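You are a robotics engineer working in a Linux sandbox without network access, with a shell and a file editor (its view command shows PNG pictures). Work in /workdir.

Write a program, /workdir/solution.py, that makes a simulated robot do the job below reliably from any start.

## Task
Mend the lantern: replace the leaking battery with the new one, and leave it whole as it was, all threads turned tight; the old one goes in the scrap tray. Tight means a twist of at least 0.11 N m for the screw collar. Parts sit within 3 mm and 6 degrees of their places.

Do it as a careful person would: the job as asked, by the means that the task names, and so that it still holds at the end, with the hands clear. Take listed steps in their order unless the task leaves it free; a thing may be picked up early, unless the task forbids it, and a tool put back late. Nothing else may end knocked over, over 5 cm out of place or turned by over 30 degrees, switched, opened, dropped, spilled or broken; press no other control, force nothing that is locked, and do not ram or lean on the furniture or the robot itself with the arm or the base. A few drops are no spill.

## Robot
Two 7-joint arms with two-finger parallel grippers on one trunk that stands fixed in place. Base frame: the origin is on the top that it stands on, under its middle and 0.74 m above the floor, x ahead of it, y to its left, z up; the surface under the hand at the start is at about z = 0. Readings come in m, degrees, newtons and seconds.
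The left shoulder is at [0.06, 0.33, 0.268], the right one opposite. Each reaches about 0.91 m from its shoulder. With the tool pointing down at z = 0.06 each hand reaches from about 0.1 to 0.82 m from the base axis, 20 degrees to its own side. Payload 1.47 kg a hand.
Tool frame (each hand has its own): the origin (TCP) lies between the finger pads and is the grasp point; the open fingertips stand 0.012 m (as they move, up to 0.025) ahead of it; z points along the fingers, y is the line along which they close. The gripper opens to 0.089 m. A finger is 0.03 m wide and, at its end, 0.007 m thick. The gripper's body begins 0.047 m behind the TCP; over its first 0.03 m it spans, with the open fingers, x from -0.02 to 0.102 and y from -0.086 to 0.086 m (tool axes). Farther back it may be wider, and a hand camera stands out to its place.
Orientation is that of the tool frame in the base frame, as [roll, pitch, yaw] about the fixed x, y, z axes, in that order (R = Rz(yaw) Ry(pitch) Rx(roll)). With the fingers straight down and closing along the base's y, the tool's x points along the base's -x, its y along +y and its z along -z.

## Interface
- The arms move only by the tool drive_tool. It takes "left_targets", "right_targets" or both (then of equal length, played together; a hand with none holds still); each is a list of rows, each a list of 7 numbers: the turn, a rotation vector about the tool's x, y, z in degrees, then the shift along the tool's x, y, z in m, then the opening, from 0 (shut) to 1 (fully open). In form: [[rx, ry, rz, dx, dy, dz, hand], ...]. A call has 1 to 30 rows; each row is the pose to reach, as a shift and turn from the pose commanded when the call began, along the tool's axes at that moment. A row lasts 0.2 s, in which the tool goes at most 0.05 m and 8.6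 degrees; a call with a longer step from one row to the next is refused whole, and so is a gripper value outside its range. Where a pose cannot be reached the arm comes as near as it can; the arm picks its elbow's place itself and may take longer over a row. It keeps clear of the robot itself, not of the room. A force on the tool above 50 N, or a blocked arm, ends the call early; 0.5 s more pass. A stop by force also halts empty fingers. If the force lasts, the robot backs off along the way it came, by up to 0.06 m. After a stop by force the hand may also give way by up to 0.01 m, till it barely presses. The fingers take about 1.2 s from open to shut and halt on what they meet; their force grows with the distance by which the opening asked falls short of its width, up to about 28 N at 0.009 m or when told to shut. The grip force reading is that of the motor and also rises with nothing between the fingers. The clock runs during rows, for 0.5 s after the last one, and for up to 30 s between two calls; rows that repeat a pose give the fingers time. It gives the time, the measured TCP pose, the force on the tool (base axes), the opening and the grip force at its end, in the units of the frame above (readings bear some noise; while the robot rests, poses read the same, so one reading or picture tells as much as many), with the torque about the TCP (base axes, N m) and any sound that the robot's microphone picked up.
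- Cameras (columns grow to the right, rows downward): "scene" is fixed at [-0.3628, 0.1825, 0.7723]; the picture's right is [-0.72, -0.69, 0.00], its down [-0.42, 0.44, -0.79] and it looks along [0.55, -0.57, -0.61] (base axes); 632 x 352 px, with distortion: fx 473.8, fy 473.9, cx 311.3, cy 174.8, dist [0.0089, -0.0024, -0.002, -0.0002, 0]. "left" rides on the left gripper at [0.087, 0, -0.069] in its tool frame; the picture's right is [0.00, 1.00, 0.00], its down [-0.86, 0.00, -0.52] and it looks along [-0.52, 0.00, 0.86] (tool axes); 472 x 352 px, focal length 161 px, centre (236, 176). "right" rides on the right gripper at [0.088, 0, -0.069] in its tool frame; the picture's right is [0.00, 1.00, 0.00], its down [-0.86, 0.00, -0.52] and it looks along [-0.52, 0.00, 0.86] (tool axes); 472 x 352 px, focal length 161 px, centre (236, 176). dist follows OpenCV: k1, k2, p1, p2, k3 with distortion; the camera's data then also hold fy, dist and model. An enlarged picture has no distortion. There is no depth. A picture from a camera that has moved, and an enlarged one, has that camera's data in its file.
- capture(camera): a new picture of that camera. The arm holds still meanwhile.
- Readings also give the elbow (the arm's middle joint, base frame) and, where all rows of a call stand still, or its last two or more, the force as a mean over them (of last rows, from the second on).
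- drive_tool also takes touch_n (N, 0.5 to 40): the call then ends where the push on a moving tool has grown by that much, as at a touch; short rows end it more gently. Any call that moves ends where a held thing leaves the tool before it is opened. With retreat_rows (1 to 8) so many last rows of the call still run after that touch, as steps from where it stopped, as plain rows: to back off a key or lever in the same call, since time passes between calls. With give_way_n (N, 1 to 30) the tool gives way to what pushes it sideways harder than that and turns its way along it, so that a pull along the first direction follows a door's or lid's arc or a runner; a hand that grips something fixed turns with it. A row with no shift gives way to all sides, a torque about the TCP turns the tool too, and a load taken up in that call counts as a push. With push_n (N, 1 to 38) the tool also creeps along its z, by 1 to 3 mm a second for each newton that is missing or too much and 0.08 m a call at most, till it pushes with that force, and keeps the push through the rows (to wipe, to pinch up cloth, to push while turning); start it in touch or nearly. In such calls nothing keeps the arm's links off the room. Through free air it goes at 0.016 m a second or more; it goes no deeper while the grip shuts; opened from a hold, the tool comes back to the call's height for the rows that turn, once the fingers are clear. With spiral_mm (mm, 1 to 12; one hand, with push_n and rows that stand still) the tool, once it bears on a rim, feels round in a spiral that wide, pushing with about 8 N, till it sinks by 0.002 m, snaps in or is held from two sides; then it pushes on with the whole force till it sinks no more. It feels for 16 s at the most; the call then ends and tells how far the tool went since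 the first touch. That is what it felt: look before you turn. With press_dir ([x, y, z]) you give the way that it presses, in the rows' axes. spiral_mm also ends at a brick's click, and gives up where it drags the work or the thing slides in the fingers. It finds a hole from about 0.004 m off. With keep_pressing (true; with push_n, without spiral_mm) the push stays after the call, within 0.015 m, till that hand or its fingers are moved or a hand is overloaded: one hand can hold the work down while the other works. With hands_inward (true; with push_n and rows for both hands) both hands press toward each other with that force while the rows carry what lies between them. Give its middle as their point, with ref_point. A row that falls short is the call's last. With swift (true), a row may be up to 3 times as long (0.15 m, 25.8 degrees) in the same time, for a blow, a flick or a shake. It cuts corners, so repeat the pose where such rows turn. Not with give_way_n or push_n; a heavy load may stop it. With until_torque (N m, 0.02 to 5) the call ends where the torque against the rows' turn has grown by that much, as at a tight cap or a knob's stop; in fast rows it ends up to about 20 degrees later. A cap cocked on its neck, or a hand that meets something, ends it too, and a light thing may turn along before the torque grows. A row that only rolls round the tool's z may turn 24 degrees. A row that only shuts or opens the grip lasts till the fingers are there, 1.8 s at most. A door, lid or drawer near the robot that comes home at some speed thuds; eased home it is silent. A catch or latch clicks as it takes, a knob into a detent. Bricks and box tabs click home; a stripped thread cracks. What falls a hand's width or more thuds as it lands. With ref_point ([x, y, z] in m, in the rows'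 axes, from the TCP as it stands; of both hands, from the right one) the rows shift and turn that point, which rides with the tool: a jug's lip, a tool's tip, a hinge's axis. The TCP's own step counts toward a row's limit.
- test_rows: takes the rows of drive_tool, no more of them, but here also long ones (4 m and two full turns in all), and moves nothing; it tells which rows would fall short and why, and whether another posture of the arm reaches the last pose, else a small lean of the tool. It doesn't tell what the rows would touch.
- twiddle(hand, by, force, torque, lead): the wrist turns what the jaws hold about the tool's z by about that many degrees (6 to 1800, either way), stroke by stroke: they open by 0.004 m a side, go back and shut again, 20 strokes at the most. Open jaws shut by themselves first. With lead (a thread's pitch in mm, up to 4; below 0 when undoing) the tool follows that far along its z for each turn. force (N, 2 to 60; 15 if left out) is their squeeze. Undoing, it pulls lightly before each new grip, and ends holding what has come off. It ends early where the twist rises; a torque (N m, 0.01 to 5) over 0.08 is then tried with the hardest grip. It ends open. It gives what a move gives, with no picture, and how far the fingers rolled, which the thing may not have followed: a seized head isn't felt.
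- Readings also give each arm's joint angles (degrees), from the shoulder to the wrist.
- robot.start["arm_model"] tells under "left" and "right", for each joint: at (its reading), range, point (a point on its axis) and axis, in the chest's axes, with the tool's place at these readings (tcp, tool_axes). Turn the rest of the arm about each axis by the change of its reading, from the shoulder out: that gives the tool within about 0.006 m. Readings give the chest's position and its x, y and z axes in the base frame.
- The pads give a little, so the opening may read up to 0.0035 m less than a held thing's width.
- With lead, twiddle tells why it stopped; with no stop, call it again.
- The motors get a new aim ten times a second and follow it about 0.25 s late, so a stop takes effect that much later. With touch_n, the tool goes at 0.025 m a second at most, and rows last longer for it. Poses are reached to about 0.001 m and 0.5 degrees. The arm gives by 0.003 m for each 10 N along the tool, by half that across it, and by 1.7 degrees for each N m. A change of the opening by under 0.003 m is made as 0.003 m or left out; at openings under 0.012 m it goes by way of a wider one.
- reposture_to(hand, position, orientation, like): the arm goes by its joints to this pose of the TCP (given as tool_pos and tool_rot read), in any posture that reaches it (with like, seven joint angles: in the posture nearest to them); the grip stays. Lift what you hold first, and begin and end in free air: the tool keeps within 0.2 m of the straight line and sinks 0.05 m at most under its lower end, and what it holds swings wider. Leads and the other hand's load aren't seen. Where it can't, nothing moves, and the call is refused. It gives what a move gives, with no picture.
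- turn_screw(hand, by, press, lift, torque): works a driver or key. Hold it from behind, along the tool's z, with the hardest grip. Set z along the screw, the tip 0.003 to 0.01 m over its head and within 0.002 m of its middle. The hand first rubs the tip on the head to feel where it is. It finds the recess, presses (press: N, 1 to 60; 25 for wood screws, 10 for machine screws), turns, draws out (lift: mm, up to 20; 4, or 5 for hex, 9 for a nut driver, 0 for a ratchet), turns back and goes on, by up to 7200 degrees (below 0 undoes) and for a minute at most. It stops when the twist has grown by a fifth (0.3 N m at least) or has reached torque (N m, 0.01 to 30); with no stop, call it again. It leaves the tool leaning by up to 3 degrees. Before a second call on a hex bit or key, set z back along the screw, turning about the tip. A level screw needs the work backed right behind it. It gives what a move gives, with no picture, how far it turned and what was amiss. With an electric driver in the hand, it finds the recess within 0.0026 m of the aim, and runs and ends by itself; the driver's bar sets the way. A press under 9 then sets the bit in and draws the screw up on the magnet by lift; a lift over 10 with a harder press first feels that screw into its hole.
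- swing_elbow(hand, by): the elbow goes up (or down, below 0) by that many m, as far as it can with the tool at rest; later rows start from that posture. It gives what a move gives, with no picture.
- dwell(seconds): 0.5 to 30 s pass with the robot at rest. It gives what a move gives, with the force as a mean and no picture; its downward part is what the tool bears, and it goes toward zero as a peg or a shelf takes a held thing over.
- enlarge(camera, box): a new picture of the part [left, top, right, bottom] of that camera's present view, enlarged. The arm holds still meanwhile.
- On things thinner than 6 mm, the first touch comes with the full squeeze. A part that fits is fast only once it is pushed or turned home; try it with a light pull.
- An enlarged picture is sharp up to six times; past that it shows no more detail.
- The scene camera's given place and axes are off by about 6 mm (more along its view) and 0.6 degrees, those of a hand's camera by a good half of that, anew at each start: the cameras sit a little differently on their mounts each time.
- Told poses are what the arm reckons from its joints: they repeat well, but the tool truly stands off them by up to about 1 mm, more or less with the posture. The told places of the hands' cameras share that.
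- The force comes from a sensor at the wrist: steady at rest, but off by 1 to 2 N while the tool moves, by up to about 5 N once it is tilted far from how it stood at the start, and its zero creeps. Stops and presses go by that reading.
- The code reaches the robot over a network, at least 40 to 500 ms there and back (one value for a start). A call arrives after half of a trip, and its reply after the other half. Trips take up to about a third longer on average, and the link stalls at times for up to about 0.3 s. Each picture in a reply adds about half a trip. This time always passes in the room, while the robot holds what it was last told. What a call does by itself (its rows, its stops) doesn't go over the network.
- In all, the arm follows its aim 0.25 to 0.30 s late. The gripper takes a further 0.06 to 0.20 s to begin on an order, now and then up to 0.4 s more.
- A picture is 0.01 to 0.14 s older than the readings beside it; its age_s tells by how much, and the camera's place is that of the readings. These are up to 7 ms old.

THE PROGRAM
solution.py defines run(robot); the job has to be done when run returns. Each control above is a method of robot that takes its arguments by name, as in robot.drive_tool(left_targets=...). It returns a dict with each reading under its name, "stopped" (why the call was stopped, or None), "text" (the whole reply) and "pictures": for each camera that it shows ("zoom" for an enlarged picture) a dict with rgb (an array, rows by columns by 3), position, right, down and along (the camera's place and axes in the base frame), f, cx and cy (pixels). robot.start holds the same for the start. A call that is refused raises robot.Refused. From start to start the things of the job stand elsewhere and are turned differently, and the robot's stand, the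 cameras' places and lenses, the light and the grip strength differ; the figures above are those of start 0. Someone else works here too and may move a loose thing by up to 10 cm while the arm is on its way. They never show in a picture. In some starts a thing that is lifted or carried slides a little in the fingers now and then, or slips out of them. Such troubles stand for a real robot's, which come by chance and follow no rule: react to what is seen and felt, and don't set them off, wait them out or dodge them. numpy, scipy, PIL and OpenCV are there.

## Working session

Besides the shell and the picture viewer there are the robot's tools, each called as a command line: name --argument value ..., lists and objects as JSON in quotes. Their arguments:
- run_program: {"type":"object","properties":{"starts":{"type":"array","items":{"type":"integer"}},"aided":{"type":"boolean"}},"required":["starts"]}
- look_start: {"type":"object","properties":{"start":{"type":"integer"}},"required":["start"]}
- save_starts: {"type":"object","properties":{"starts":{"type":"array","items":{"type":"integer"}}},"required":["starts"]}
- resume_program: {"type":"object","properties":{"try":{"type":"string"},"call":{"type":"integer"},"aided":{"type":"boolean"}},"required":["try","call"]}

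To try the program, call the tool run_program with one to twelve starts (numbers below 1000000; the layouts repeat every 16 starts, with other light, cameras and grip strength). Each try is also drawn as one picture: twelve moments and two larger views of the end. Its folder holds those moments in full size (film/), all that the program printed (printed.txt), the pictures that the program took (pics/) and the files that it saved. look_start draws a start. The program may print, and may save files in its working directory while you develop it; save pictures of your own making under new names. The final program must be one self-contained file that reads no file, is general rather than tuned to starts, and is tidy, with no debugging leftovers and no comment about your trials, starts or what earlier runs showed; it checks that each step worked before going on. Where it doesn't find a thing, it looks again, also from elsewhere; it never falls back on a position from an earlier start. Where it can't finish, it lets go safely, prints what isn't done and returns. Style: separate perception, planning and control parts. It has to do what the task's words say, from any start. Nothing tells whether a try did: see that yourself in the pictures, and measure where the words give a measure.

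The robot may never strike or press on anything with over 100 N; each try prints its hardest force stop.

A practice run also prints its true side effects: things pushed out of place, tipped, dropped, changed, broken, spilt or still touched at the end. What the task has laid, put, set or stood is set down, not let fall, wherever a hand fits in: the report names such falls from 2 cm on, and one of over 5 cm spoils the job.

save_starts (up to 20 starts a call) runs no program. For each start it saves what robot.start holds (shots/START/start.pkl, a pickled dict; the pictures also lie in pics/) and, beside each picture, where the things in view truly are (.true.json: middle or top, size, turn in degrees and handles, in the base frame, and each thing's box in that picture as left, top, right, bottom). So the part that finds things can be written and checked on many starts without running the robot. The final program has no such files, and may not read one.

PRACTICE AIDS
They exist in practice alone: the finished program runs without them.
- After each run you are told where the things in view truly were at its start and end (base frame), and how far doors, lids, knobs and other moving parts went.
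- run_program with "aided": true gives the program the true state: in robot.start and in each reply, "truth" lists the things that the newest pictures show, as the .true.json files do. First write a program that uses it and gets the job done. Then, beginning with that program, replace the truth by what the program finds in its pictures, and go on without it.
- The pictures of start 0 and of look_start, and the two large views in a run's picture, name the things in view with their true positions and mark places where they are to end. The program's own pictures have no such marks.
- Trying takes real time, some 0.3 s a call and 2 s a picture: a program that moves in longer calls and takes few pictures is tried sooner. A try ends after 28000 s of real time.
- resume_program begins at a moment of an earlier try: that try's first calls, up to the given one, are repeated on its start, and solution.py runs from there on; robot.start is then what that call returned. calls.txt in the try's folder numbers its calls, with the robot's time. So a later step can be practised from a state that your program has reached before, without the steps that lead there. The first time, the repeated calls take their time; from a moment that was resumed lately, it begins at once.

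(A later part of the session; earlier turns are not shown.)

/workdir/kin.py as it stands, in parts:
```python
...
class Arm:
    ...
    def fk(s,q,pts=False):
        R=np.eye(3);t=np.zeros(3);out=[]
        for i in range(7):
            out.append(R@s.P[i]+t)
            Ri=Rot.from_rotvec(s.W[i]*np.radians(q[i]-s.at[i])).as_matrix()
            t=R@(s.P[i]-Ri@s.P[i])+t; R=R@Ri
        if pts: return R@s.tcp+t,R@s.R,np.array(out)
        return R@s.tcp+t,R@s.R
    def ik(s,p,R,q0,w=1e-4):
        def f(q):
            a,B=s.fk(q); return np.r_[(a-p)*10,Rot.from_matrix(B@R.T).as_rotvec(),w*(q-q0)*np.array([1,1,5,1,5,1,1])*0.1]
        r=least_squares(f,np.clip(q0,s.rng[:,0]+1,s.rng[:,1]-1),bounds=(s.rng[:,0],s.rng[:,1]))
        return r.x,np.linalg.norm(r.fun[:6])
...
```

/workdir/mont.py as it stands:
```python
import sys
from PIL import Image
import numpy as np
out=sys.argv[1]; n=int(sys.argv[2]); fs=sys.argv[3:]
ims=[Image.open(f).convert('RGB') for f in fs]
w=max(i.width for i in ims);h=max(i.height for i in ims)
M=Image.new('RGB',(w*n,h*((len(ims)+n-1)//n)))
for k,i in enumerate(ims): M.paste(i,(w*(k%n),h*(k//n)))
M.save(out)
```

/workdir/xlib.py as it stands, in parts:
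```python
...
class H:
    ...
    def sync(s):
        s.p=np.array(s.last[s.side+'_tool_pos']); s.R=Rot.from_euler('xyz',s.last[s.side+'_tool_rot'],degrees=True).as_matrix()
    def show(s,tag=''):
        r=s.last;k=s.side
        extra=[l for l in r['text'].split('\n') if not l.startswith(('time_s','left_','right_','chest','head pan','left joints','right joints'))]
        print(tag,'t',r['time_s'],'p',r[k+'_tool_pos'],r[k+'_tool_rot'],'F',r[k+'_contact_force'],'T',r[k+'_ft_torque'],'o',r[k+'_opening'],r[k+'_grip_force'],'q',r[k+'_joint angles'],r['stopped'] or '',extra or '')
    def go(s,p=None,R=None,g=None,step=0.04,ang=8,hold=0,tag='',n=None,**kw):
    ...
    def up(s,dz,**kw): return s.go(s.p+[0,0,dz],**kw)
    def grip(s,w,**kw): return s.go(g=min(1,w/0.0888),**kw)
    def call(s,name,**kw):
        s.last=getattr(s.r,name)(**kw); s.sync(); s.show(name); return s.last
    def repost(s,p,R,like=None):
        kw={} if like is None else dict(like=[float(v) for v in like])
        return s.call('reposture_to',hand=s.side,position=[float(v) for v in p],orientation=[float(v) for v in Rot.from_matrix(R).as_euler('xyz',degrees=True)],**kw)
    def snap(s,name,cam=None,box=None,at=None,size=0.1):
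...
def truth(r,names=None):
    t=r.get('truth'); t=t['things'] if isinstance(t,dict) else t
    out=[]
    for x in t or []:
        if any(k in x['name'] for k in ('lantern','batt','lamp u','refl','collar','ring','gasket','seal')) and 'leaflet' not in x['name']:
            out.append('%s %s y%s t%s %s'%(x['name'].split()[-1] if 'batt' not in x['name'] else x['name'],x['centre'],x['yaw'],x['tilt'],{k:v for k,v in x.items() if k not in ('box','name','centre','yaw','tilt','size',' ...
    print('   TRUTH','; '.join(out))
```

View /workdir/pics/m.png

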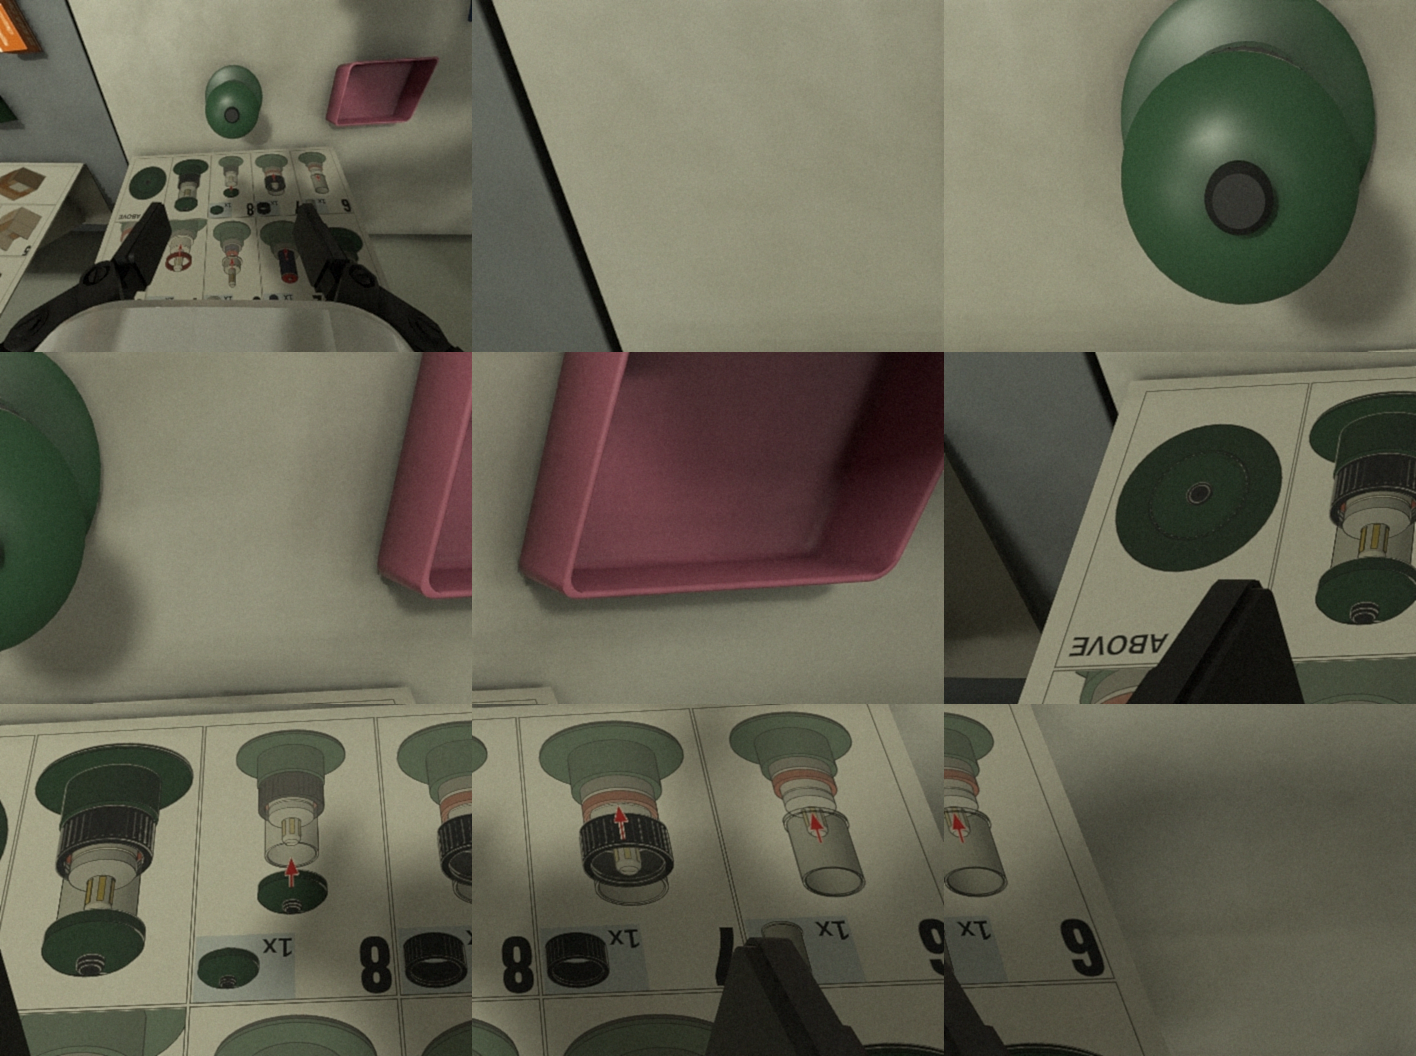

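```bash
cd /workdir; cat > t1.py <<'E'
from kin import *
import json
def down(a,tilt=0):
    a=np.radians(a); x=np.array([np.cos(a),np.sin(a),0]); z=np.array([0,0,-1.]); R=np.c_[x,np.cross(z,x),z]
    return R@Rot.from_euler('y',tilt,degrees=True).as_matrix()
np.set_printoptions(precision=3,suppress=True,linewidth=200)
d=pickle.load(open('shots/6/start.pkl','rb')); A=Arm(d,'right')
rng=np.random.default_rng(0)
for r in (0.15,0.24,0.30):
  print('r',r)
  for a in range(0,181,20):
    R=down(a,65); p=np.array([0.06+r,-0.33,0.06])-0.012*R[:,2]
    sols=[]
    for k in range(12):
        q0=np.array([rng.uniform(-90,30),rng.uniform(-40,40),0,150,rng.uniform(-170,170),rng.uniform(-80,150),rng.uniform(-170,170)])
        def f(q):
            a_,B=A.fk(q); return np.r_[(a_-p)*10,Rot.from_matrix(B@R.T).as_rotvec(),q[2]*1e-4]
        s=least_squares(f,q0,bounds=(A.rng[:,0],A.rng[:,1]),max_nfev=60); q=s.x
        if np.linalg.norm(s.fun[:6])<0.005 and not any(np.abs(q-x).max()<15 for x in sols): sols.append(q)
    print(a,*[ (str(q.round(0).astype(int))+' wz%.2f'%A.fk(q,True)[2][5][2]) for q in sols])
E
python3 t1.py
```

```text
r 0.15
0 [ -50  -68 -132  175  128  -49   78] wz0.15 [156  52  29 170 153 -33  41] wz0.12
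20 [-171   52   30  165  175  -31   29] wz0.11 [ -26  -86 -119  173  126  -53  100] wz0.18 [173  63  49 167 152 -35  64] wz0.14
40 [ -86   46  -24  165 -129  -56  -36] wz0.11 [  -1  -98 -112  165  126  -60  109] wz0.19 [ 88 116  30 175 -75 138 -85] wz0.16 [ 20  92 -76 174  77 152 149] wz0.23
60 [  -8  -59 -109  174  -31   65 -116] wz0.20 [  21 -107 -106  157  127  -70  112] wz0.19 [  28  -88 -110  154  139  -56   94] wz0.17 [ -77   -2    0  172   41   72 -173] wz0.24 [ -65   44  -22  155 -132  -63  -25] wz0.11 [139 118  48 167 -65 116 -80] wz0.16 [ 27  96 -78 163  69 152 143] wz0.22 [ 22  61 -82 167  67 121 158] wz0.23
80 [ 16  21 -73 161  47  88 175] wz0.24 [  48  -90 -108  144  142  -64   90] wz0.17 [ -62    5    0  163   35   75 -172] wz0.24 [  75  -53 -141  140 -175  -52   33] wz0.11
100 [  43  -54 -108  156  -17   73 -126] wz0.21 [ -49   10    0  155   28   78 -172] wz0.24 [ 14  22 -60 153  40  89 175] wz0.24 [-93  59  47 132 175 -60  43] wz0.12
120 [ -37   14    0  148   21   82 -173] wz0.24 [ 20  26 -54 146  34  91 172] wz0.24 [  61  -58 -109  148  -21   82 -126] wz0.21 [-73  58  41 125 175 -68  37] wz0.11 [ -39   47    0  127 -160  -71    3] wz0.10 [  80 -106 -100  131  136  -90   94] wz0.17
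140 [-53  55  34 120 175 -74  29] wz0.11 [ 14  22 -37 141  23  89 175] wz0.24 [ -16   49  -10  121 -161  -77   -5] wz0.10 [ -24   17    0  142   14   85 -175] wz0.24 [-122  -90   99  134   50  132  127] wz0.21
160 [ 16  22 -27 138  13  88 175] wz0.24 [-116  -68  106  134   40  112  137] wz0.22 [-31  53  23 117 175 -78  19] wz0.10 [ -33   21   20  139    2   86 -171] wz0.24 [  -7   50   -7  117 -170  -79   -3] wz0.10
180 [ 18  21 -17 137   4  88 175] wz0.24 [   8   51  -10  116 -175  -79   -7] wz0.10 [ -18   21   17  137   -4   88 -175] wz0.24 [ 47  29 -45 137  13  90 164] wz0.24
r 0.24
0 [  -2  -64 -143  181  137   -1   80] wz0.16 [   2  -64  143  181 -137   -1  -79] wz0.16
20 [-137   56    2  181 -105  -21  -62] wz0.14
40 [ -88   43    3  166 -109  -50  -29] wz0.11 [ -65   44  -13  167 -101  -64  -35] wz0.11 [ -32   -8  -27  179   77   63 -170] wz0.24 [  95  112    0  179 -105  129  -82] wz0.16 [ -58   -7    0  178   79   66 -171] wz0.24
60 [  37  -27  -98  169   42   49 -153] wz0.23 [ -53    3    0  166   63   70 -169] wz0.24 [  63  -63 -127  142 -175  -37   51] wz0.13 [-120   68   59  142  175  -37   63] wz0.14 [ -51   42  -14  151 -116  -67  -17] wz0.10
80 [ -46   11    0  154   49   75 -167] wz0.24 [ 31  45 -75 150  68 110 175] wz0.24 [ -53   44    0  134 -134  -66    1] wz0.10 [-102   68   58  129  175  -50   60] wz0.13 [  49  -48 -108  158    4   53 -129] wz0.21
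100 [  83  -96 -102  121  144  -73   90] wz0.17 [ -41   48    0  121 -144  -74    7] wz0.10 [-84  68  54 117 175 -63  55] wz0.13 [ -38   18    0  142   38   80 -167] wz0.24 [ 25  39 -63 139  55 104 175] wz0.24 [  64  -58 -111  145  -10   67 -122] wz0.21
120 [ -29   23    0  132   28   86 -168] wz0.24 [ 20  36 -51 130  43 101 175] wz0.24 [-65  67  48 107 175 -75  47] wz0.12 [ -30   53    0  109 -153  -81    9] wz0.10
140 [ 44  66 -70 119  47 121 152] wz0.23 [ -20   28    0  124   18   92 -171] wz0.24 [-47  65  38  99 175 -84  36] wz0.11 [ -42   30   23  125   11   89 -162] wz0.24 [ -20   57    0  100 -162  -87    8] wz0.10 [ 17  35 -38 123  30  99 175] wz0.24
160 [ 14  34 -25 118  17  98 175] wz0.24 [ -10   31    0  119    9   95 -175] wz0.24 [-27  63  26  94 175 -91  22] wz0.11 [ -10   59    0   94 -171  -91    4] wz0.10
180 [ 12  32 -12 117   4  97 175] wz0.24 [ -6  60   9  93 175 -93   6] wz0.10 [ -12   32   12  117   -4   97 -175] wz0.24 [ -64   76   73  113  -36  116 -132] wz0.22 [   6   60   -9   93 -175  -93   -6] wz0.10
r 0.3
0 [ -37  -63  124  181 -151   34 -101] wz0.18 [-154   77   38  178  156   25   71] wz0.15
20 [-44  53   0 176 -55 -91 -43] wz0.12 [ 156   89    0  181 -124   49  -66] wz0.14 [-140   40   90  177  124   28  159] wz0.23
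40 [-69  42   5 163 -91 -58 -27] wz0.11 [-52  42  -7 163 -87 -69 -27] wz0.11 [ -41   -1    0  171   94   64 -169] wz0.24 [  86  112  -31  177 -138  136  -88] wz0.17
60 [ -55   42    0  144 -112  -63   -6] wz0.10 [ -42    8    0  159   72   69 -166] wz0.24 [  56  118  -64  165 -174  170 -111] wz0.19 [  53  -40 -103  163   39   36 -144] wz0.22
80 [ -39   16    0  146   55   75 -163] wz0.24 [ -45   47    0  125 -128  -70    7] wz0.10 [-93  73  61 120 175 -51  66] wz0.14
100 [ -35   53    0  109 -140  -79   13] wz0.10 [ 31  57 -70 128  67 121 175] wz0.24 [  71  -73 -109  135  -20   68 -108] wz0.19 [  93 -116  -86  111  130  -86  106] wz0.19 [-75  73  56 105 175 -67  60] wz0.13 [-141 -107   88  125   86  166  161] wz0.23
120 [ -26   59    0   95 -150  -88   14] wz0.10 [ -26   30    0  121   30   90 -164] wz0.24 [  91  -64 -114  122  -12   81 -122] wz0.21 [ 24  48 -55 117  51 112 175] wz0.24
140 [ 18  45 -41 109  36 108 175] wz0.24 [ -20   64    4   82 -162  -95   15] wz0.10 [ -18   35    0  111   20   97 -168] wz0.24 [ 39  72 -71 105  52 129 155] wz0.23
160 [  -9   39    0  104   10  102 -173] wz0.24 [ 25  48 -39 102  26 109 168] wz0.24
180 [ 10  41 -11 101   4 104 175] wz0.24 [ -19   42   21  101   -8  104 -170] wz0.24
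```

View /workdir/runs/005_start9/film.png

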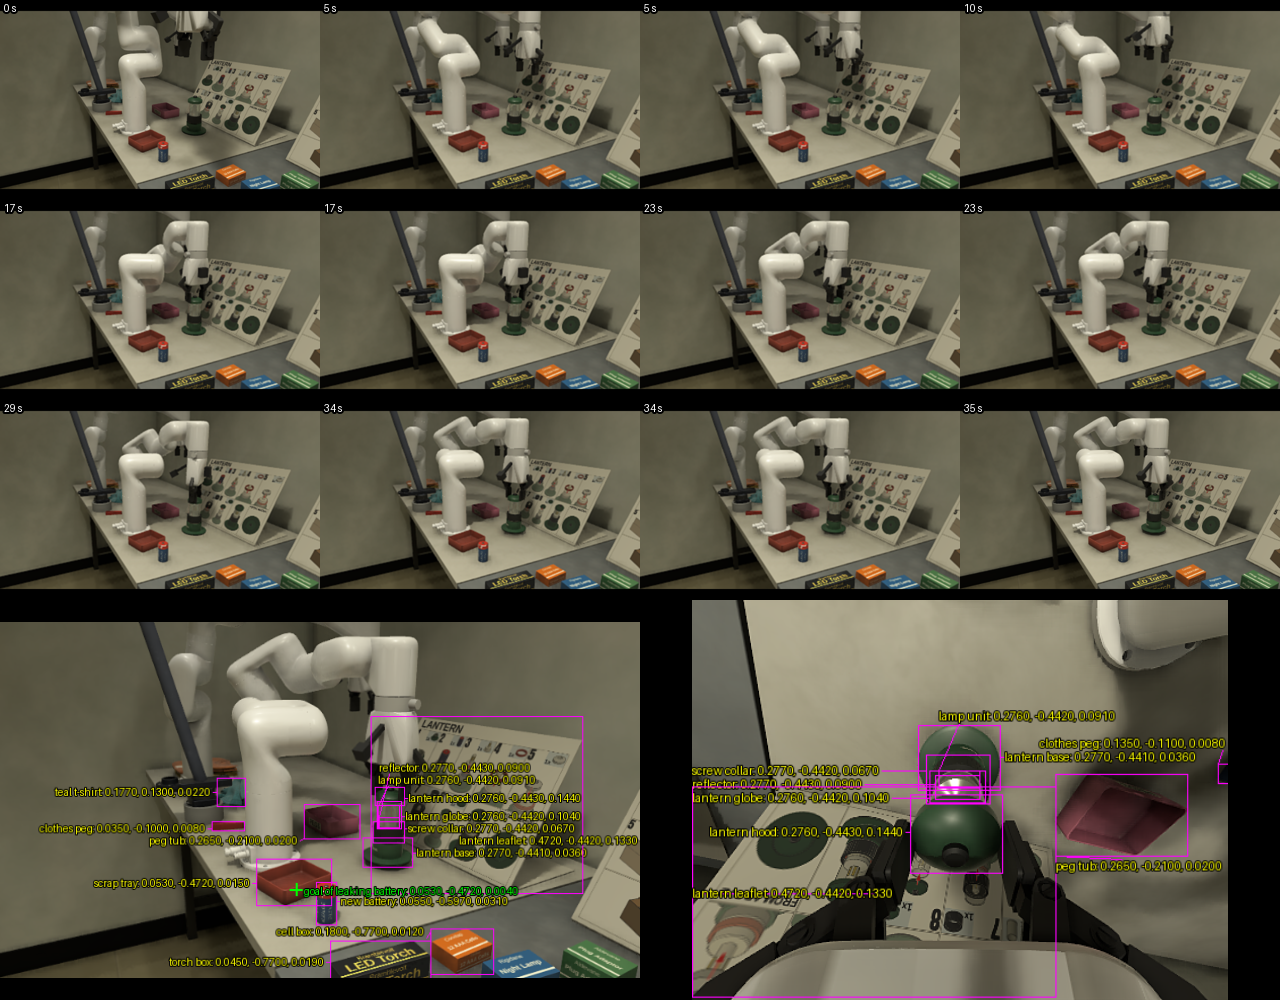

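```bash
cd /workdir; sed -n '/^class Arm/,/^def down/p' kin.py | head -n -1 >> xlib.py; cat >> xlib.py <<'E'
def side(c,a,tilt=65,ahead=0.012,back=0):
    R=down(a,tilt); a=np.radians(a); return np.array(c)-ahead*R[:,2]-back*np.array([np.cos(a),np.sin(a),0]),R
def path(s,poses,g=None,hold=0,tag='',**kw):
    g=s.g if g is None else g
    rows=[[*Rot.from_matrix(s.R.T@R).as_rotvec(degrees=True),*(s.R.T@(p-s.p)),g] for p,R in poses]; rows+=[rows[-1]]*hold
    s.last=s.r.drive_tool(**{s.side+'_targets':[[float(v) for v in r] for r in rows]},**kw); s.g=g
    if s.last['stopped'] or 'push_n' in kw: s.sync()
    else: s.p,s.R=poses[-1]
    s.show(tag)
H.path=path
def arc(h,c,a0,a1,step=6,**kw):
    n=int(np.ceil(abs(a1-a0)/step)); h.path([side(c,a0+(a1-a0)*k/n) for k in range(1,n+1)],**kw)
def twist(h,c):
    r=h.last; F=np.array(r[h.side+'_contact_force']); T=np.array(r[h.side+'_ft_torque']); p=np.array(r[h.side+'_tool_pos'])
    return (T+np.cross(p-c,F))[2]
E
cat > exp.py <<'E'
def run(robot):
    h=H(robot,'left'); L=np.array([0.32,0.479,0]); A=Arm(robot.start,'left')
    c=L+[0,0,0.060]
    h.go(L+[0,0,0.30],down(0))
    p,R=side(L+[0,0,0.25],-70,back=0.05)
    q,e=A.ik(p,R,np.array([-50,10,0,140,40,75,-165.])); print(q,e)
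    q2,e=A.ik(p,R,np.array([-50,10,0,140,-40,75,165.])); print(q2,e)
    if abs(q2[4]+40)<abs(q[4]-40): q=q2
    h.repost(p,R,q)
    h.go(*side(L+[0,0,0.12],-100,back=0.07)); h.snap('a0')
    h.go(*side(c,-100,back=0.07)); h.snap('a1')
    h.go(*side(c,-100),step=0.02,hold=2); h.snap('a2')
    h.grip(0.0,hold=0); h.go(hold=3); truth(h.snap('a3'))
    for k in range(6):
        arc(h,c,-100+2*k,-98+2*k,hold=3); print('tw',twist(h,c))
    truth(h.snap('a4'))
    arc(h,c,-88,-40,hold=3);  print('tw',twist(h,c)); truth(h.snap('a5'))
    h.snap('s0',cam='scene')
E
cat xlib.py exp.py > solution.py
```

```text
(no output)
```

run_program --starts '[7]' --aided true

```text
start 7: the program ran to its end; ended at 35 s after 21 calls; force stops 0; side effects: lantern collar is still touched; picture: runs/006_start7/film.png
truly, at the start (base frame, m): lantern base middle [0.32, 0.479, 0.026], turned 81.0 degrees; screw collar middle [0.32, 0.479, 0.057], turned 81.0 degrees; lantern hood middle [0.32, 0.479, 0.134], turned 81.0 degrees; clothes peg middle [0.315, 0.05, 0.008], turned 160.0 degrees; clothes peg middle [0.215, 0.06, 0.008], turned -158.0 degrees; torch box middle [0.305, 0.72, 0.019], turned 178.0 degrees; teal t-shirt middle [0.173, -0.18, 0.022], its own corners (two of the hem, then the upper outer ends) [[0.223, -0.157, 0.003], [0.169, -0.186, 0.002], [0.141, -0.118, 0.001], [0.217, -0.295, 0.002]], the middle of its top edge [0.128, -0.215, 0.002], 22% lying open
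truly, at the end (base frame, m): lantern base middle [0.32, 0.479, 0.026], turned 81.0 degrees; new battery middle [0.241, 0.348, 0.031], turned 6.0 degrees; lantern globe middle [0.32, 0.479, 0.094], turned 81.0 degrees; screw collar middle [0.32, 0.479, 0.058], turned 141.0 degrees; lantern hood middle [0.32, 0.479, 0.134], turned 81.0 degrees; scrap tray middle [0.167, 0.462, 0.015], turned -171.0 degrees; cell box middle [0.17, 0.72, 0.012], turned -175.0 degrees; clothes peg middle [0.315, 0.05, 0.008], turned 160.0 degrees; clothes peg middle [0.215, 0.06, 0.008], turned -158.0 degrees; night lamp box middle [0.16, 0.81, 0.02], turned 176.0 degrees; peg tub middle [0.085, 0.16, 0.02], turned 94.0 degrees; teal t-shirt middle [0.173, -0.18, 0.022], its own corners (two of the hem, then the upper outer ends) [[0.223, -0.157, 0.003], [0.169, -0.186, 0.002], [0.141, -0.118, 0.001], [0.217, -0.295, 0.002]], the middle of its top edge [0.128, -0.215, 0.002], 22% lying open; adaptor box middle [0.055, 0.84, 0.02], turned 94.0 degrees
truly, parts that move: brown carton left bottom flap turns from 90 (shut) to 0 (open) degrees: 0 at the start, 0 to 0 on the way, 0 at the end; brown carton left wall turns from 90 (shut) to 0 (open) degrees: 2 at the start, 2 to 2 on the way, 2 at the end
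5.0, -100.2] F [-1.6, -0.8, 0.7] T [0.2, -0.13, 0.14] o 0.0888 0.1 q [-58.9, 41.8, 3.7, 99.2, 20.9, 100.5, -163.2]  
 t 17.4 p [0.3215, 0.4894, 0.0654] [-179.8, -65.0, -100.1] F [-2.5, -0.2, 0.9] T [0.18, -0.18, 0.28] o 0.0888 0.0 q [-56.9, 32.5, 5.3, 116.0, 23.6, 92.4, -163.8]  
 t 20.0 p [0.3221, 0.49, 0.0657] [-179.6, -65.0, -100.4] F [-2.6, -0.3, 1.3] T [0.2, -0.18, 0.4] o 0.0588 26.5 q [-56.9, 32.6, 5.3, 115.8, 23.5, 92.5, -163.8]  
 t 21.5 p [0.3221, 0.4899, 0.0657] [-179.6, -65.0, -100.4] F [-2.6, -0.2, 1.2] T [0.19, -0.19, 0.39] o 0.0588 26.7 q [-56.8, 32.6, 5.3, 115.8, 23.5, 92.5, -163.8]  
   TRUTH base [0.32, 0.479, 0.026] y81.0 t0 ; new battery [0.241, 0.348, 0.031] y6.0 t0 ; globe [0.32, 0.479, 0.094] y81.0 t0 ; collar [0.32, 0.479, 0.057] y81.0 t0 ; hood [0.32, 0.479, 0.134] y81.0 t0 
 t 23.4 p [0.3218, 0.49, 0.0657] [-179.6, -65.0, -98.6] F [-2.0, 0.2, 0.8] T [0.12, -0.14, 0.04] o 0.0588 27.0 q [-57.3, 32.1, 5.0, 116.7, 24.6, 91.9, -163.6]  
tw 0.06236000000000001
 t 24.9 p [0.3215, 0.4899, 0.0655] [-179.6, -65.0, -96.8] F [-1.9, -0.7, 1.0] T [0.18, -0.16, 0.07] o 0.0588 27.1 q [-57.8, 31.6, 4.8, 117.6, 25.6, 91.3, -163.5]  
tw 0.08966000000000005
 t 26.4 p [0.3211, 0.49, 0.0655] [-179.6, -65.0, -94.6] F [-1.9, -0.3, 1.1] T [0.19, -0.15, 0.07] o 0.0588 27.2 q [-58.4, 31.0, 4.4, 118.8, 26.9, 90.5, -163.3]  
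tw 0.09057000000000003
 t 27.9 p [0.3207, 0.49, 0.0655] [-179.6, -65.0, -92.8] F [-2.2, -0.5, 1.1] T [0.17, -0.15, 0.12] o 0.0588 27.0 q [-58.9, 30.4, 4.2, 119.8, 27.9, 89.9, -163.1]  
tw 0.14385000000000003
 t 29.4 p [0.3203, 0.49, 0.0655] [-179.6, -64.9, -90.6] F [-1.7, 0.0, 1.2] T [0.18, -0.13, 0.1] o 0.0588 27.3 q [-59.4, 29.8, 3.8, 121.0, 29.2, 89.2, -163.0]  
tw 0.11870000000000003
 t 30.9 p [0.32, 0.49, 0.0655] [-179.6, -65.0, -88.8] F [-1.8, -0.2, 1.1] T [0.15, -0.15, 0.16] o 0.0588 26.5 q [-59.9, 29.2, 3.5, 122.0, 30.3, 88.5, -162.9]  
tw 0.17980000000000002
   TRUTH base [0.32, 0.479, 0.026] y81.0 t0 ; new battery [0.241, 0.348, 0.031] y6.0 t0 ; globe [0.32, 0.479, 0.094] y81.0 t0 ; collar [0.32, 0.479, 0.057] y92.0 t0 ; hood [0.32, 0.479, 0.134] y81.0 t0 
 t 34.2 p [0.3117, 0.4861, 0.0658] [-179.6, -65.0, -40.4] F [-1.4, -0.3, 1.0] T [0.22, -0.15, 0.09] o 0.0588 27.3 q [-68.3, 11.7, -2.7, 152.3, 63.4, 72.0, -164.6]  
tw 0.10243
   TRUTH base [0.32, 0.479, 0.026] y81.0 t0 ; new battery [0.241, 0.348, 0.031] y6.0 t0 ; globe [0.32, 0.479, 0.094] y81.0 t0 ; collar [0.32, 0.479, 0.058] y141.0 t0 ; hood [0.32, 0.479, 0.134] y81.0 t0
```

```bash
cd /workdir; D=runs/006_start7; head -8 $D/printed.txt | cut -c1-400; cat $D/calls.txt | tr '\n' ';'; python3 mont.py pics/m.png 3 $D/a[0-3].png $D/s0.png $D/film/11*
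```

```text
 t 4.1 p [0.3807, 0.4804, 0.298] [-179.9, 0.0, -83.2] F [0.0, 0.1, -0.2] T [-0.01, 0.0, 0.0] o 0.0888 0.0 q [-163.9, -107.6, 25.0, 117.5, 72.2, 154.9, 175.3]  ["left hand out of reach, approached as far as the arm can: row 13 (row 13: the arm would meet the robot's body; short by 0.004 m and 5.0 degrees)"]
[ -69.7749    4.854    -0.8352  121.0736   37.4255  108.6242 -147.1899] 3.5535837520810976e-07
[  1.6137  59.5692 -97.6166 113.6841  54.636  149.2294 175.    ] 2.4820191676663815e-05
reposture_to t 12.1 p [0.2989, 0.5361, 0.2547] [-179.9, -65.0, -70.0] F [-1.9, 0.1, 1.2] T [0.14, -0.07, 0.2] o 0.0888 0.0 q [-67.3, 4.8, -3.4, 121.2, 37.6, 108.6, -147.4]  
 t 13.6 p [0.3346, 0.5592, 0.1256] [-179.6, -65.0, -100.4] F [-1.8, -0.9, 1.2] T [0.26, -0.15, 0.18] o 0.0888 0.0 q [-59.1, 35.0, 3.7, 99.3, 21.5, 106.9, -161.0]  
 t 15.1 p [0.3344, 0.5589, 0.065] [-179.7, -65.0, -100.2] F [-1.6, -0.8, 0.7] T [0.2, -0.13, 0.14] o 0.0888 0.1 q [-58.9, 41.8, 3.7, 99.2, 20.9, 100.5, -163.2]  
 t 17.4 p [0.3215, 0.4894, 0.0654] [-179.8, -65.0, -100.1] F [-2.5, -0.2, 0.9] T [0.18, -0.18, 0.28] o 0.0888 0.0 q [-56.9, 32.5, 5.3, 116.0, 23.6, 92.4, -163.8]  
 t 20.0 p [0.3221, 0.49, 0.0657] [-179.6, -65.0, -100.4] F [-2.6, -0.3, 1.3] T [0.2, -0.18, 0.4] o 0.0588 26.5 q [-56.9, 32.6, 5.3, 115.8, 23.5, 92.5, -163.8]  
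1 4.1 s drive_tool;2 12.1 s reposture_to;3 13.6 s drive_tool;4 13.8 s capture;5 15.1 s drive_tool;6 15.2 s capture;7 17.4 s drive_tool;8 17.5 s capture;9 20.0 s drive_tool;10 21.5 s drive_tool;11 21.6 s capture;12 23.4 s drive_tool;13 24.9 s drive_tool;14 26.4 s drive_tool;15 27.9 s drive_tool;16 29.4 s drive_tool;17 30.9 s drive_tool;18 31.1 s capture;19 34.2 s drive_tool;20 34.4 s capture;21 34.7 s capture;
```

View /workdir/pics/m.png

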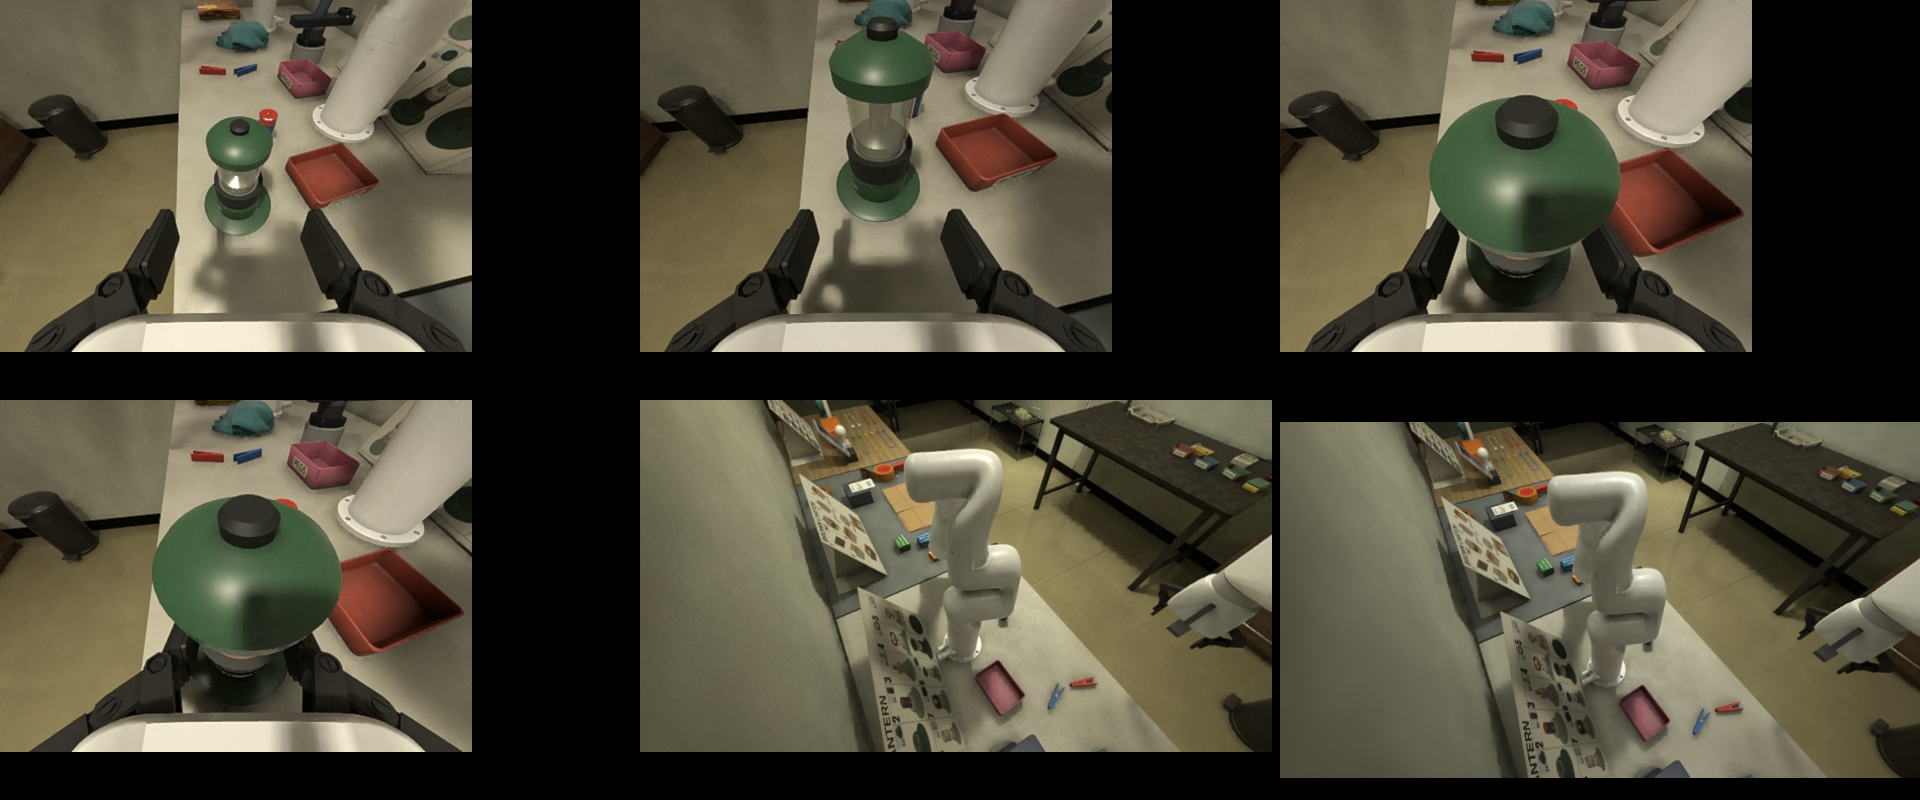

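```bash
cd /workdir; cat >> xlib.py <<'E'
def brief(r,*names):
    t=r.get('truth'); t=t['things'] if isinstance(t,dict) else t
    print('   TR','; '.join('%s %s y%d t%d'%(x['name'].split()[-1],x['centre'],x['yaw'],x['tilt']) for x in t if any(n in x['name'] for n in names)))
E
cat > exp.py <<'E'
def run(robot):
    global H
    r=robot.dwell(seconds=0.5); robot.start.update(r)
    h=H(robot,'left'); L=np.array([0.32,0.479,0])
    c=L+[0,0,0.060]
    h.p,h.R=side(c,-40); sh=h.show; h.show=lambda t='':None
    for k in range(16):
        h.grip(0.072); arc(h,c,-40,-100,step=8); h.grip(0.0); 
        h.call('dwell',seconds=1); h.p,h.R=side(c,-100); t0=twist(h,c); F0=h.last['left_contact_force']
        arc(h,c,-100,-40,step=8); t1=twist(h,c)
        h.call('dwell',seconds=1); h.p,h.R=side(c,-40)
        print(k,'tw %.3f %.3f %.3f'%(t0,t1,twist(h,c)),F0,h.last['left_contact_force'],h.last['left_tool_pos'],[l for l in h.last['text'].split('\n') if 'sound' in l])
        brief(robot.capture(camera='left'),'collar','base','hood')
E
cat xlib.py exp.py > solution.py
```

```text
(no output)
```

resume_program --try "runs/006_start7" --call 21 --aided true

```text
start 7: the program ran to its end; ended at 226 s after 113 calls; force stops 0; side effects: lantern collar is still touched; picture: runs/007_start7/film.png
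truly, at the start (base frame, m): lantern base middle [0.32, 0.479, 0.026], turned 81.0 degrees; screw collar middle [0.32, 0.479, 0.057], turned 81.0 degrees; lantern hood middle [0.32, 0.479, 0.134], turned 81.0 degrees; clothes peg middle [0.315, 0.05, 0.008], turned 160.0 degrees; clothes peg middle [0.215, 0.06, 0.008], turned -158.0 degrees; torch box middle [0.305, 0.72, 0.019], turned 178.0 degrees; teal t-shirt middle [0.173, -0.18, 0.022], its own corners (two of the hem, then the upper outer ends) [[0.223, -0.157, 0.003], [0.169, -0.186, 0.002], [0.141, -0.118, 0.001], [0.217, -0.295, 0.002]], the middle of its top edge [0.128, -0.215, 0.002], 22% lying open
truly, at the end (base frame, m): lantern base middle [0.32, 0.479, 0.026], turned 85.0 degrees; new battery middle [0.241, 0.348, 0.031], turned 6.0 degrees; lantern globe middle [0.32, 0.479, 0.094], turned 85.0 degrees; screw collar middle [0.32, 0.479, 0.063], turned 17.0 degrees; lantern hood middle [0.32, 0.479, 0.134], turned 85.0 degrees; scrap tray middle [0.167, 0.462, 0.015], turned -171.0 degrees; cell box middle [0.17, 0.72, 0.012], turned -175.0 degrees; clothes peg middle [0.315, 0.05, 0.008], turned 160.0 degrees; clothes peg middle [0.215, 0.06, 0.008], turned -158.0 degrees; night lamp box middle [0.16, 0.81, 0.02], turned 176.0 degrees; peg tub middle [0.085, 0.16, 0.02], turned 94.0 degrees; teal t-shirt middle [0.173, -0.18, 0.022], its own corners (two of the hem, then the upper outer ends) [[0.223, -0.157, 0.003], [0.169, -0.186, 0.002], [0.141, -0.118, 0.001], [0.217, -0.295, 0.002]], the middle of its top edge [0.128, -0.215, 0.002], 22% lying open; adaptor box middle [0.055, 0.84, 0.02], turned 94.0 degrees
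truly, parts that move: brown carton left bottom flap turns from 90 (shut) to 0 (open) degrees: 0 at the start, 0 to 0 on the way, 0 at the end; brown carton left wall turns from 90 (shut) to 0 (open) degrees: 2 at the start, 2 to 2 on the way, 2 at the end
-0.2, 4.7] [0.3112, 0.4861, 0.0657] []
   TR base [0.32, 0.478, 0.026] y82 t0; collar [0.32, 0.478, 0.059] y20 t0; hood [0.32, 0.478, 0.134] y82 t0
4 tw 0.254 0.080 0.094 [0.5, -0.4, 1.2] [-4.4, -2.6, 6.0] [0.3109, 0.4859, 0.0659] []
   TR base [0.32, 0.478, 0.026] y84 t0; collar [0.32, 0.478, 0.059] y80 t0; hood [0.32, 0.478, 0.134] y84 t0
5 tw 0.309 0.092 0.104 [-0.2, -1.2, 0.8] [-2.7, -0.6, 5.5] [0.3111, 0.4859, 0.0663] []
   TR base [0.32, 0.478, 0.026] y84 t0; collar [0.32, 0.478, 0.06] y140 t0; hood [0.32, 0.478, 0.134] y84 t0
6 tw 0.295 0.118 0.140 [0.1, -1.5, 1.1] [-2.0, -0.6, 1.6] [0.3108, 0.4861, 0.066] []
   TR base [0.32, 0.478, 0.026] y84 t0; collar [0.32, 0.478, 0.06] y-160 t0; hood [0.32, 0.478, 0.134] y84 t0
7 tw 0.246 0.123 0.104 [1.3, 0.2, 1.2] [-1.9, 0.0, 1.0] [0.3109, 0.4864, 0.0656] []
   TR base [0.321, 0.478, 0.026] y84 t0; collar [0.321, 0.478, 0.06] y-101 t0; hood [0.321, 0.478, 0.134] y84 t0
8 tw 0.305 0.116 0.151 [0.6, 0.5, 0.8] [-2.3, -0.5, 1.7] [0.3111, 0.4863, 0.0658] []
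   TR base [0.321, 0.478, 0.026] y84 t0; collar [0.321, 0.478, 0.061] y-41 t0; hood [0.321, 0.478, 0.134] y84 t0
9 tw 0.346 0.104 0.086 [0.4, 0.1, 0.8] [-1.9, -0.2, 1.3] [0.3109, 0.4865, 0.0663] []
   TR base [0.32, 0.478, 0.026] y85 t0; collar [0.32, 0.478, 0.061] y18 t0; hood [0.32, 0.478, 0.134] y85 t0
10 tw 0.307 0.115 0.083 [0.0, -1.2, 1.0] [-2.2, -0.8, 5.2] [0.311, 0.4862, 0.0662] []
   TR base [0.32, 0.478, 0.026] y85 t0; collar [0.32, 0.478, 0.061] y78 t0; hood [0.32, 0.478, 0.134] y85 t0
11 tw 0.261 0.091 0.102 [0.5, -1.1, 1.1] [-2.2, -0.6, 5.1] [0.3112, 0.4866, 0.066] []
   TR base [0.32, 0.479, 0.026] y85 t0; collar [0.32, 0.479, 0.062] y138 t0; hood [0.32, 0.479, 0.134] y85 t0
12 tw 0.293 0.113 0.115 [0.3, -1.4, 1.1] [-2.7, -0.5, 5.3] [0.311, 0.4865, 0.0661] []
   TR base [0.32, 0.479, 0.026] y85 t0; collar [0.32, 0.479, 0.062] y-162 t0; hood [0.32, 0.479, 0.134] y85 t0
13 tw 0.294 0.116 0.130 [0.3, -1.2, 0.8] [-2.2, -0.4, 5.5] [0.3111, 0.4863, 0.0664] []
   TR base [0.32, 0.479, 0.026] y85 t0; collar [0.32, 0.479, 0.062] y-102 t0; hood [0.32, 0.479, 0.134] y85 t0
14 tw 0.285 0.068 0.059 [0.2, -1.3, 1.1] [-1.9, 0.6, 5.5] [0.311, 0.4867, 0.0665] []
   TR base [0.32, 0.479, 0.026] y85 t0; collar [0.32, 0.479, 0.063] y-42 t0; hood [0.32, 0.479, 0.134] y85 t0
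15 tw 0.277 0.112 0.098 [-0.4, 0.8, 1.0] [-2.1, -0.2, 5.2] [0.3111, 0.4866, 0.0663] []
   TR base [0.32, 0.479, 0.026] y85 t0; collar [0.32, 0.479, 0.063] y17 t0; hood [0.32, 0.479, 0.134] y85 t0
```

```bash
cd /workdir; cat > exp.py <<'E'
def run(robot):
    global H
    r=robot.dwell(seconds=0.5); robot.start.update(r)
    h=H(robot,'left'); L=np.array([0.32,0.479,0])
    c=L+[0,0,0.060]
    h.p,h.R=side(c,-40); sh=h.show; h.show=lambda t='':None
    for k in range(14):
        h.grip(0.072); arc(h,c,-40,-100,step=8); h.grip(0.0); 
        arc(h,c,-100,-40,step=8); F0=h.last['left_contact_force']
        h.up(0.004,hold=3); F1=h.last['left_contact_force']
        print(k,F0,F1,h.last['left_tool_pos'],[l for l in h.last['text'].split('\n') if 'sound' in l])
        brief(robot.capture(camera='left'),'collar','base')
        if F1[2]>-2: break
        h.up(-0.004)
    h.show=sh
    for k in range(6):
        h.up(0.02,hold=2,step=0.01); truth(h.snap('a%d'%k))
E
cat xlib.py exp.py > solution.py
```

```text
(no output)
```

resume_program --try "runs/007_start7" --call 113 --aided true

```text
start 7: the program ran to its end; ended at 256 s after 47 calls; force stops 0; side effects: lantern collar is still touched; lantern hood is still touched; picture: runs/008_start7/film.png
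truly, at the start (base frame, m): lantern base middle [0.32, 0.479, 0.026], turned 81.0 degrees; screw collar middle [0.32, 0.479, 0.057], turned 81.0 degrees; lantern hood middle [0.32, 0.479, 0.134], turned 81.0 degrees; clothes peg middle [0.315, 0.05, 0.008], turned 160.0 degrees; clothes peg middle [0.215, 0.06, 0.008], turned -158.0 degrees; torch box middle [0.305, 0.72, 0.019], turned 178.0 degrees; teal t-shirt middle [0.173, -0.18, 0.022], its own corners (two of the hem, then the upper outer ends) [[0.223, -0.157, 0.003], [0.169, -0.186, 0.002], [0.141, -0.118, 0.001], [0.217, -0.295, 0.002]], the middle of its top edge [0.128, -0.215, 0.002], 22% lying open
truly, at the end (base frame, m): lantern base middle [0.32, 0.478, 0.026], turned 85.0 degrees; new battery middle [0.241, 0.348, 0.031], turned 6.0 degrees; seal ring middle [0.321, 0.478, 0.059], turned 85.0 degrees; screw collar middle [0.321, 0.478, 0.187], turned 134.0 degrees; lantern hood middle [0.321, 0.478, 0.211], turned 85.0 degrees; scrap tray middle [0.167, 0.462, 0.015], turned -171.0 degrees; torch box middle [0.305, 0.72, 0.019], turned 178.0 degrees; clothes peg middle [0.315, 0.05, 0.008], turned 160.0 degrees; cell box middle [0.17, 0.72, 0.012], turned -175.0 degrees; clothes peg middle [0.215, 0.06, 0.008], turned -158.0 degrees; peg tub middle [0.085, 0.16, 0.02], turned 94.0 degrees; teal t-shirt middle [0.173, -0.18, 0.022], its own corners (two of the hem, then the upper outer ends) [[0.223, -0.157, 0.003], [0.169, -0.186, 0.002], [0.141, -0.118, 0.001], [0.217, -0.295, 0.002]], the middle of its top edge [0.128, -0.215, 0.002], 22% lying open
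43 t0
2 [-2.3, -0.8, 5.1] [-1.4, 0.1, -6.8] [0.3114, 0.4861, 0.0682] []
   TR base [0.321, 0.478, 0.028] y85 t0; collar [0.321, 0.478, 0.065] y16 t0
3 [-1.9, 0.1, 4.9] [-2.0, 0.3, -7.0] [0.3113, 0.4861, 0.0686] []
   TR base [0.321, 0.478, 0.028] y85 t0; collar [0.321, 0.478, 0.066] y76 t0
4 [-1.9, -0.2, 1.0] [-1.4, 0.3, 0.6] [0.3115, 0.4862, 0.0696] []
   TR base [0.32, 0.478, 0.026] y85 t0; collar [0.322, 0.478, 0.067] y134 t0
 t 245.9 p [0.3116, 0.4865, 0.0899] [179.8, -65.0, -40.0] F [-1.6, 0.3, 0.3] T [0.01, -0.05, 0.09] o 0.0588 27.4 q [-68.9, 6.4, -2.7, 153.3, 61.4, 74.0, -160.5]  
   TRUTH base [0.32, 0.478, 0.026] y85.0 t0 ; new battery [0.241, 0.348, 0.031] y6.0 t0 ; collar [0.321, 0.478, 0.087] y134.0 t0 ; hood [0.321, 0.478, 0.134] y85.0 t0 
 t 247.9 p [0.3115, 0.4866, 0.1095] [179.8, -65.0, -40.0] F [-1.9, 0.3, 0.5] T [0.02, -0.05, 0.13] o 0.0588 27.0 q [-68.9, 2.1, -3.1, 153.9, 60.1, 75.8, -157.2]  
   TRUTH base [0.32, 0.478, 0.026] y85.0 t0 ; new battery [0.241, 0.348, 0.031] y6.0 t0 ; collar [0.322, 0.478, 0.107] y134.0 t0 ; hood [0.321, 0.478, 0.134] y85.0 t0 
 t 250.0 p [0.3111, 0.487, 0.1302] [179.8, -65.0, -40.0] F [-1.7, 0.3, 0.3] T [0.06, 0.02, 0.11] o 0.0588 27.0 q [-69.0, -2.3, -3.6, 154.4, 58.7, 77.8, -153.7]  
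   TRUTH base [0.32, 0.478, 0.026] y85.0 t0 ; new battery [0.241, 0.348, 0.031] y6.0 t0 ; collar [0.321, 0.478, 0.128] y134.0 t0 ; hood [0.321, 0.478, 0.151] y85.0 t0 
 t 251.9 p [0.3112, 0.4866, 0.1497] [179.8, -65.0, -40.0] F [-2.0, 0.2, -0.3] T [0.01, -0.06, 0.15] o 0.0588 27.1 q [-69.0, -6.2, -4.0, 154.6, 57.5, 79.8, -150.4]  
   TRUTH base [0.32, 0.478, 0.026] y85.0 t0 ; new battery [0.241, 0.348, 0.031] y6.0 t0 ; collar [0.321, 0.478, 0.147] y134.0 t0 ; hood [0.321, 0.478, 0.17] y85.0 t0 
 t 253.8 p [0.3114, 0.4867, 0.1697] [179.8, -65.0, -40.0] F [-1.5, 0.4, -0.2] T [0.01, -0.02, 0.08] o 0.0588 27.4 q [-69.0, -10.0, -4.4, 154.5, 56.5, 81.8, -147.1]  
   TRUTH base [0.32, 0.478, 0.026] y85.0 t0 ; new battery [0.241, 0.348, 0.031] y6.0 t0 ; ring [0.321, 0.478, 0.059] y85.0 t0 ; collar [0.321, 0.478, 0.167] y134.0 t0 ; hood [0.321, 0.478, 0.19] y85.0 t0 
 t 255.6 p [0.3115, 0.4866, 0.1899] [179.8, -65.0, -40.0] F [-1.9, 0.1, -0.1] T [0.04, -0.03, 0.15] o 0.0588 27.1 q [-69.0, -13.5, -4.8, 154.1, 55.6, 84.0, -143.8]  
   TRUTH base [0.32, 0.478, 0.026] y85.0 t0 ; new battery [0.241, 0.348, 0.031] y6.0 t0 ; ring [0.321, 0.478, 0.059] y85.0 t0 ; collar [0.321, 0.478, 0.187] y134.0 t0 ; hood [0.321, 0.478, 0.211] y85.0 t0
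```

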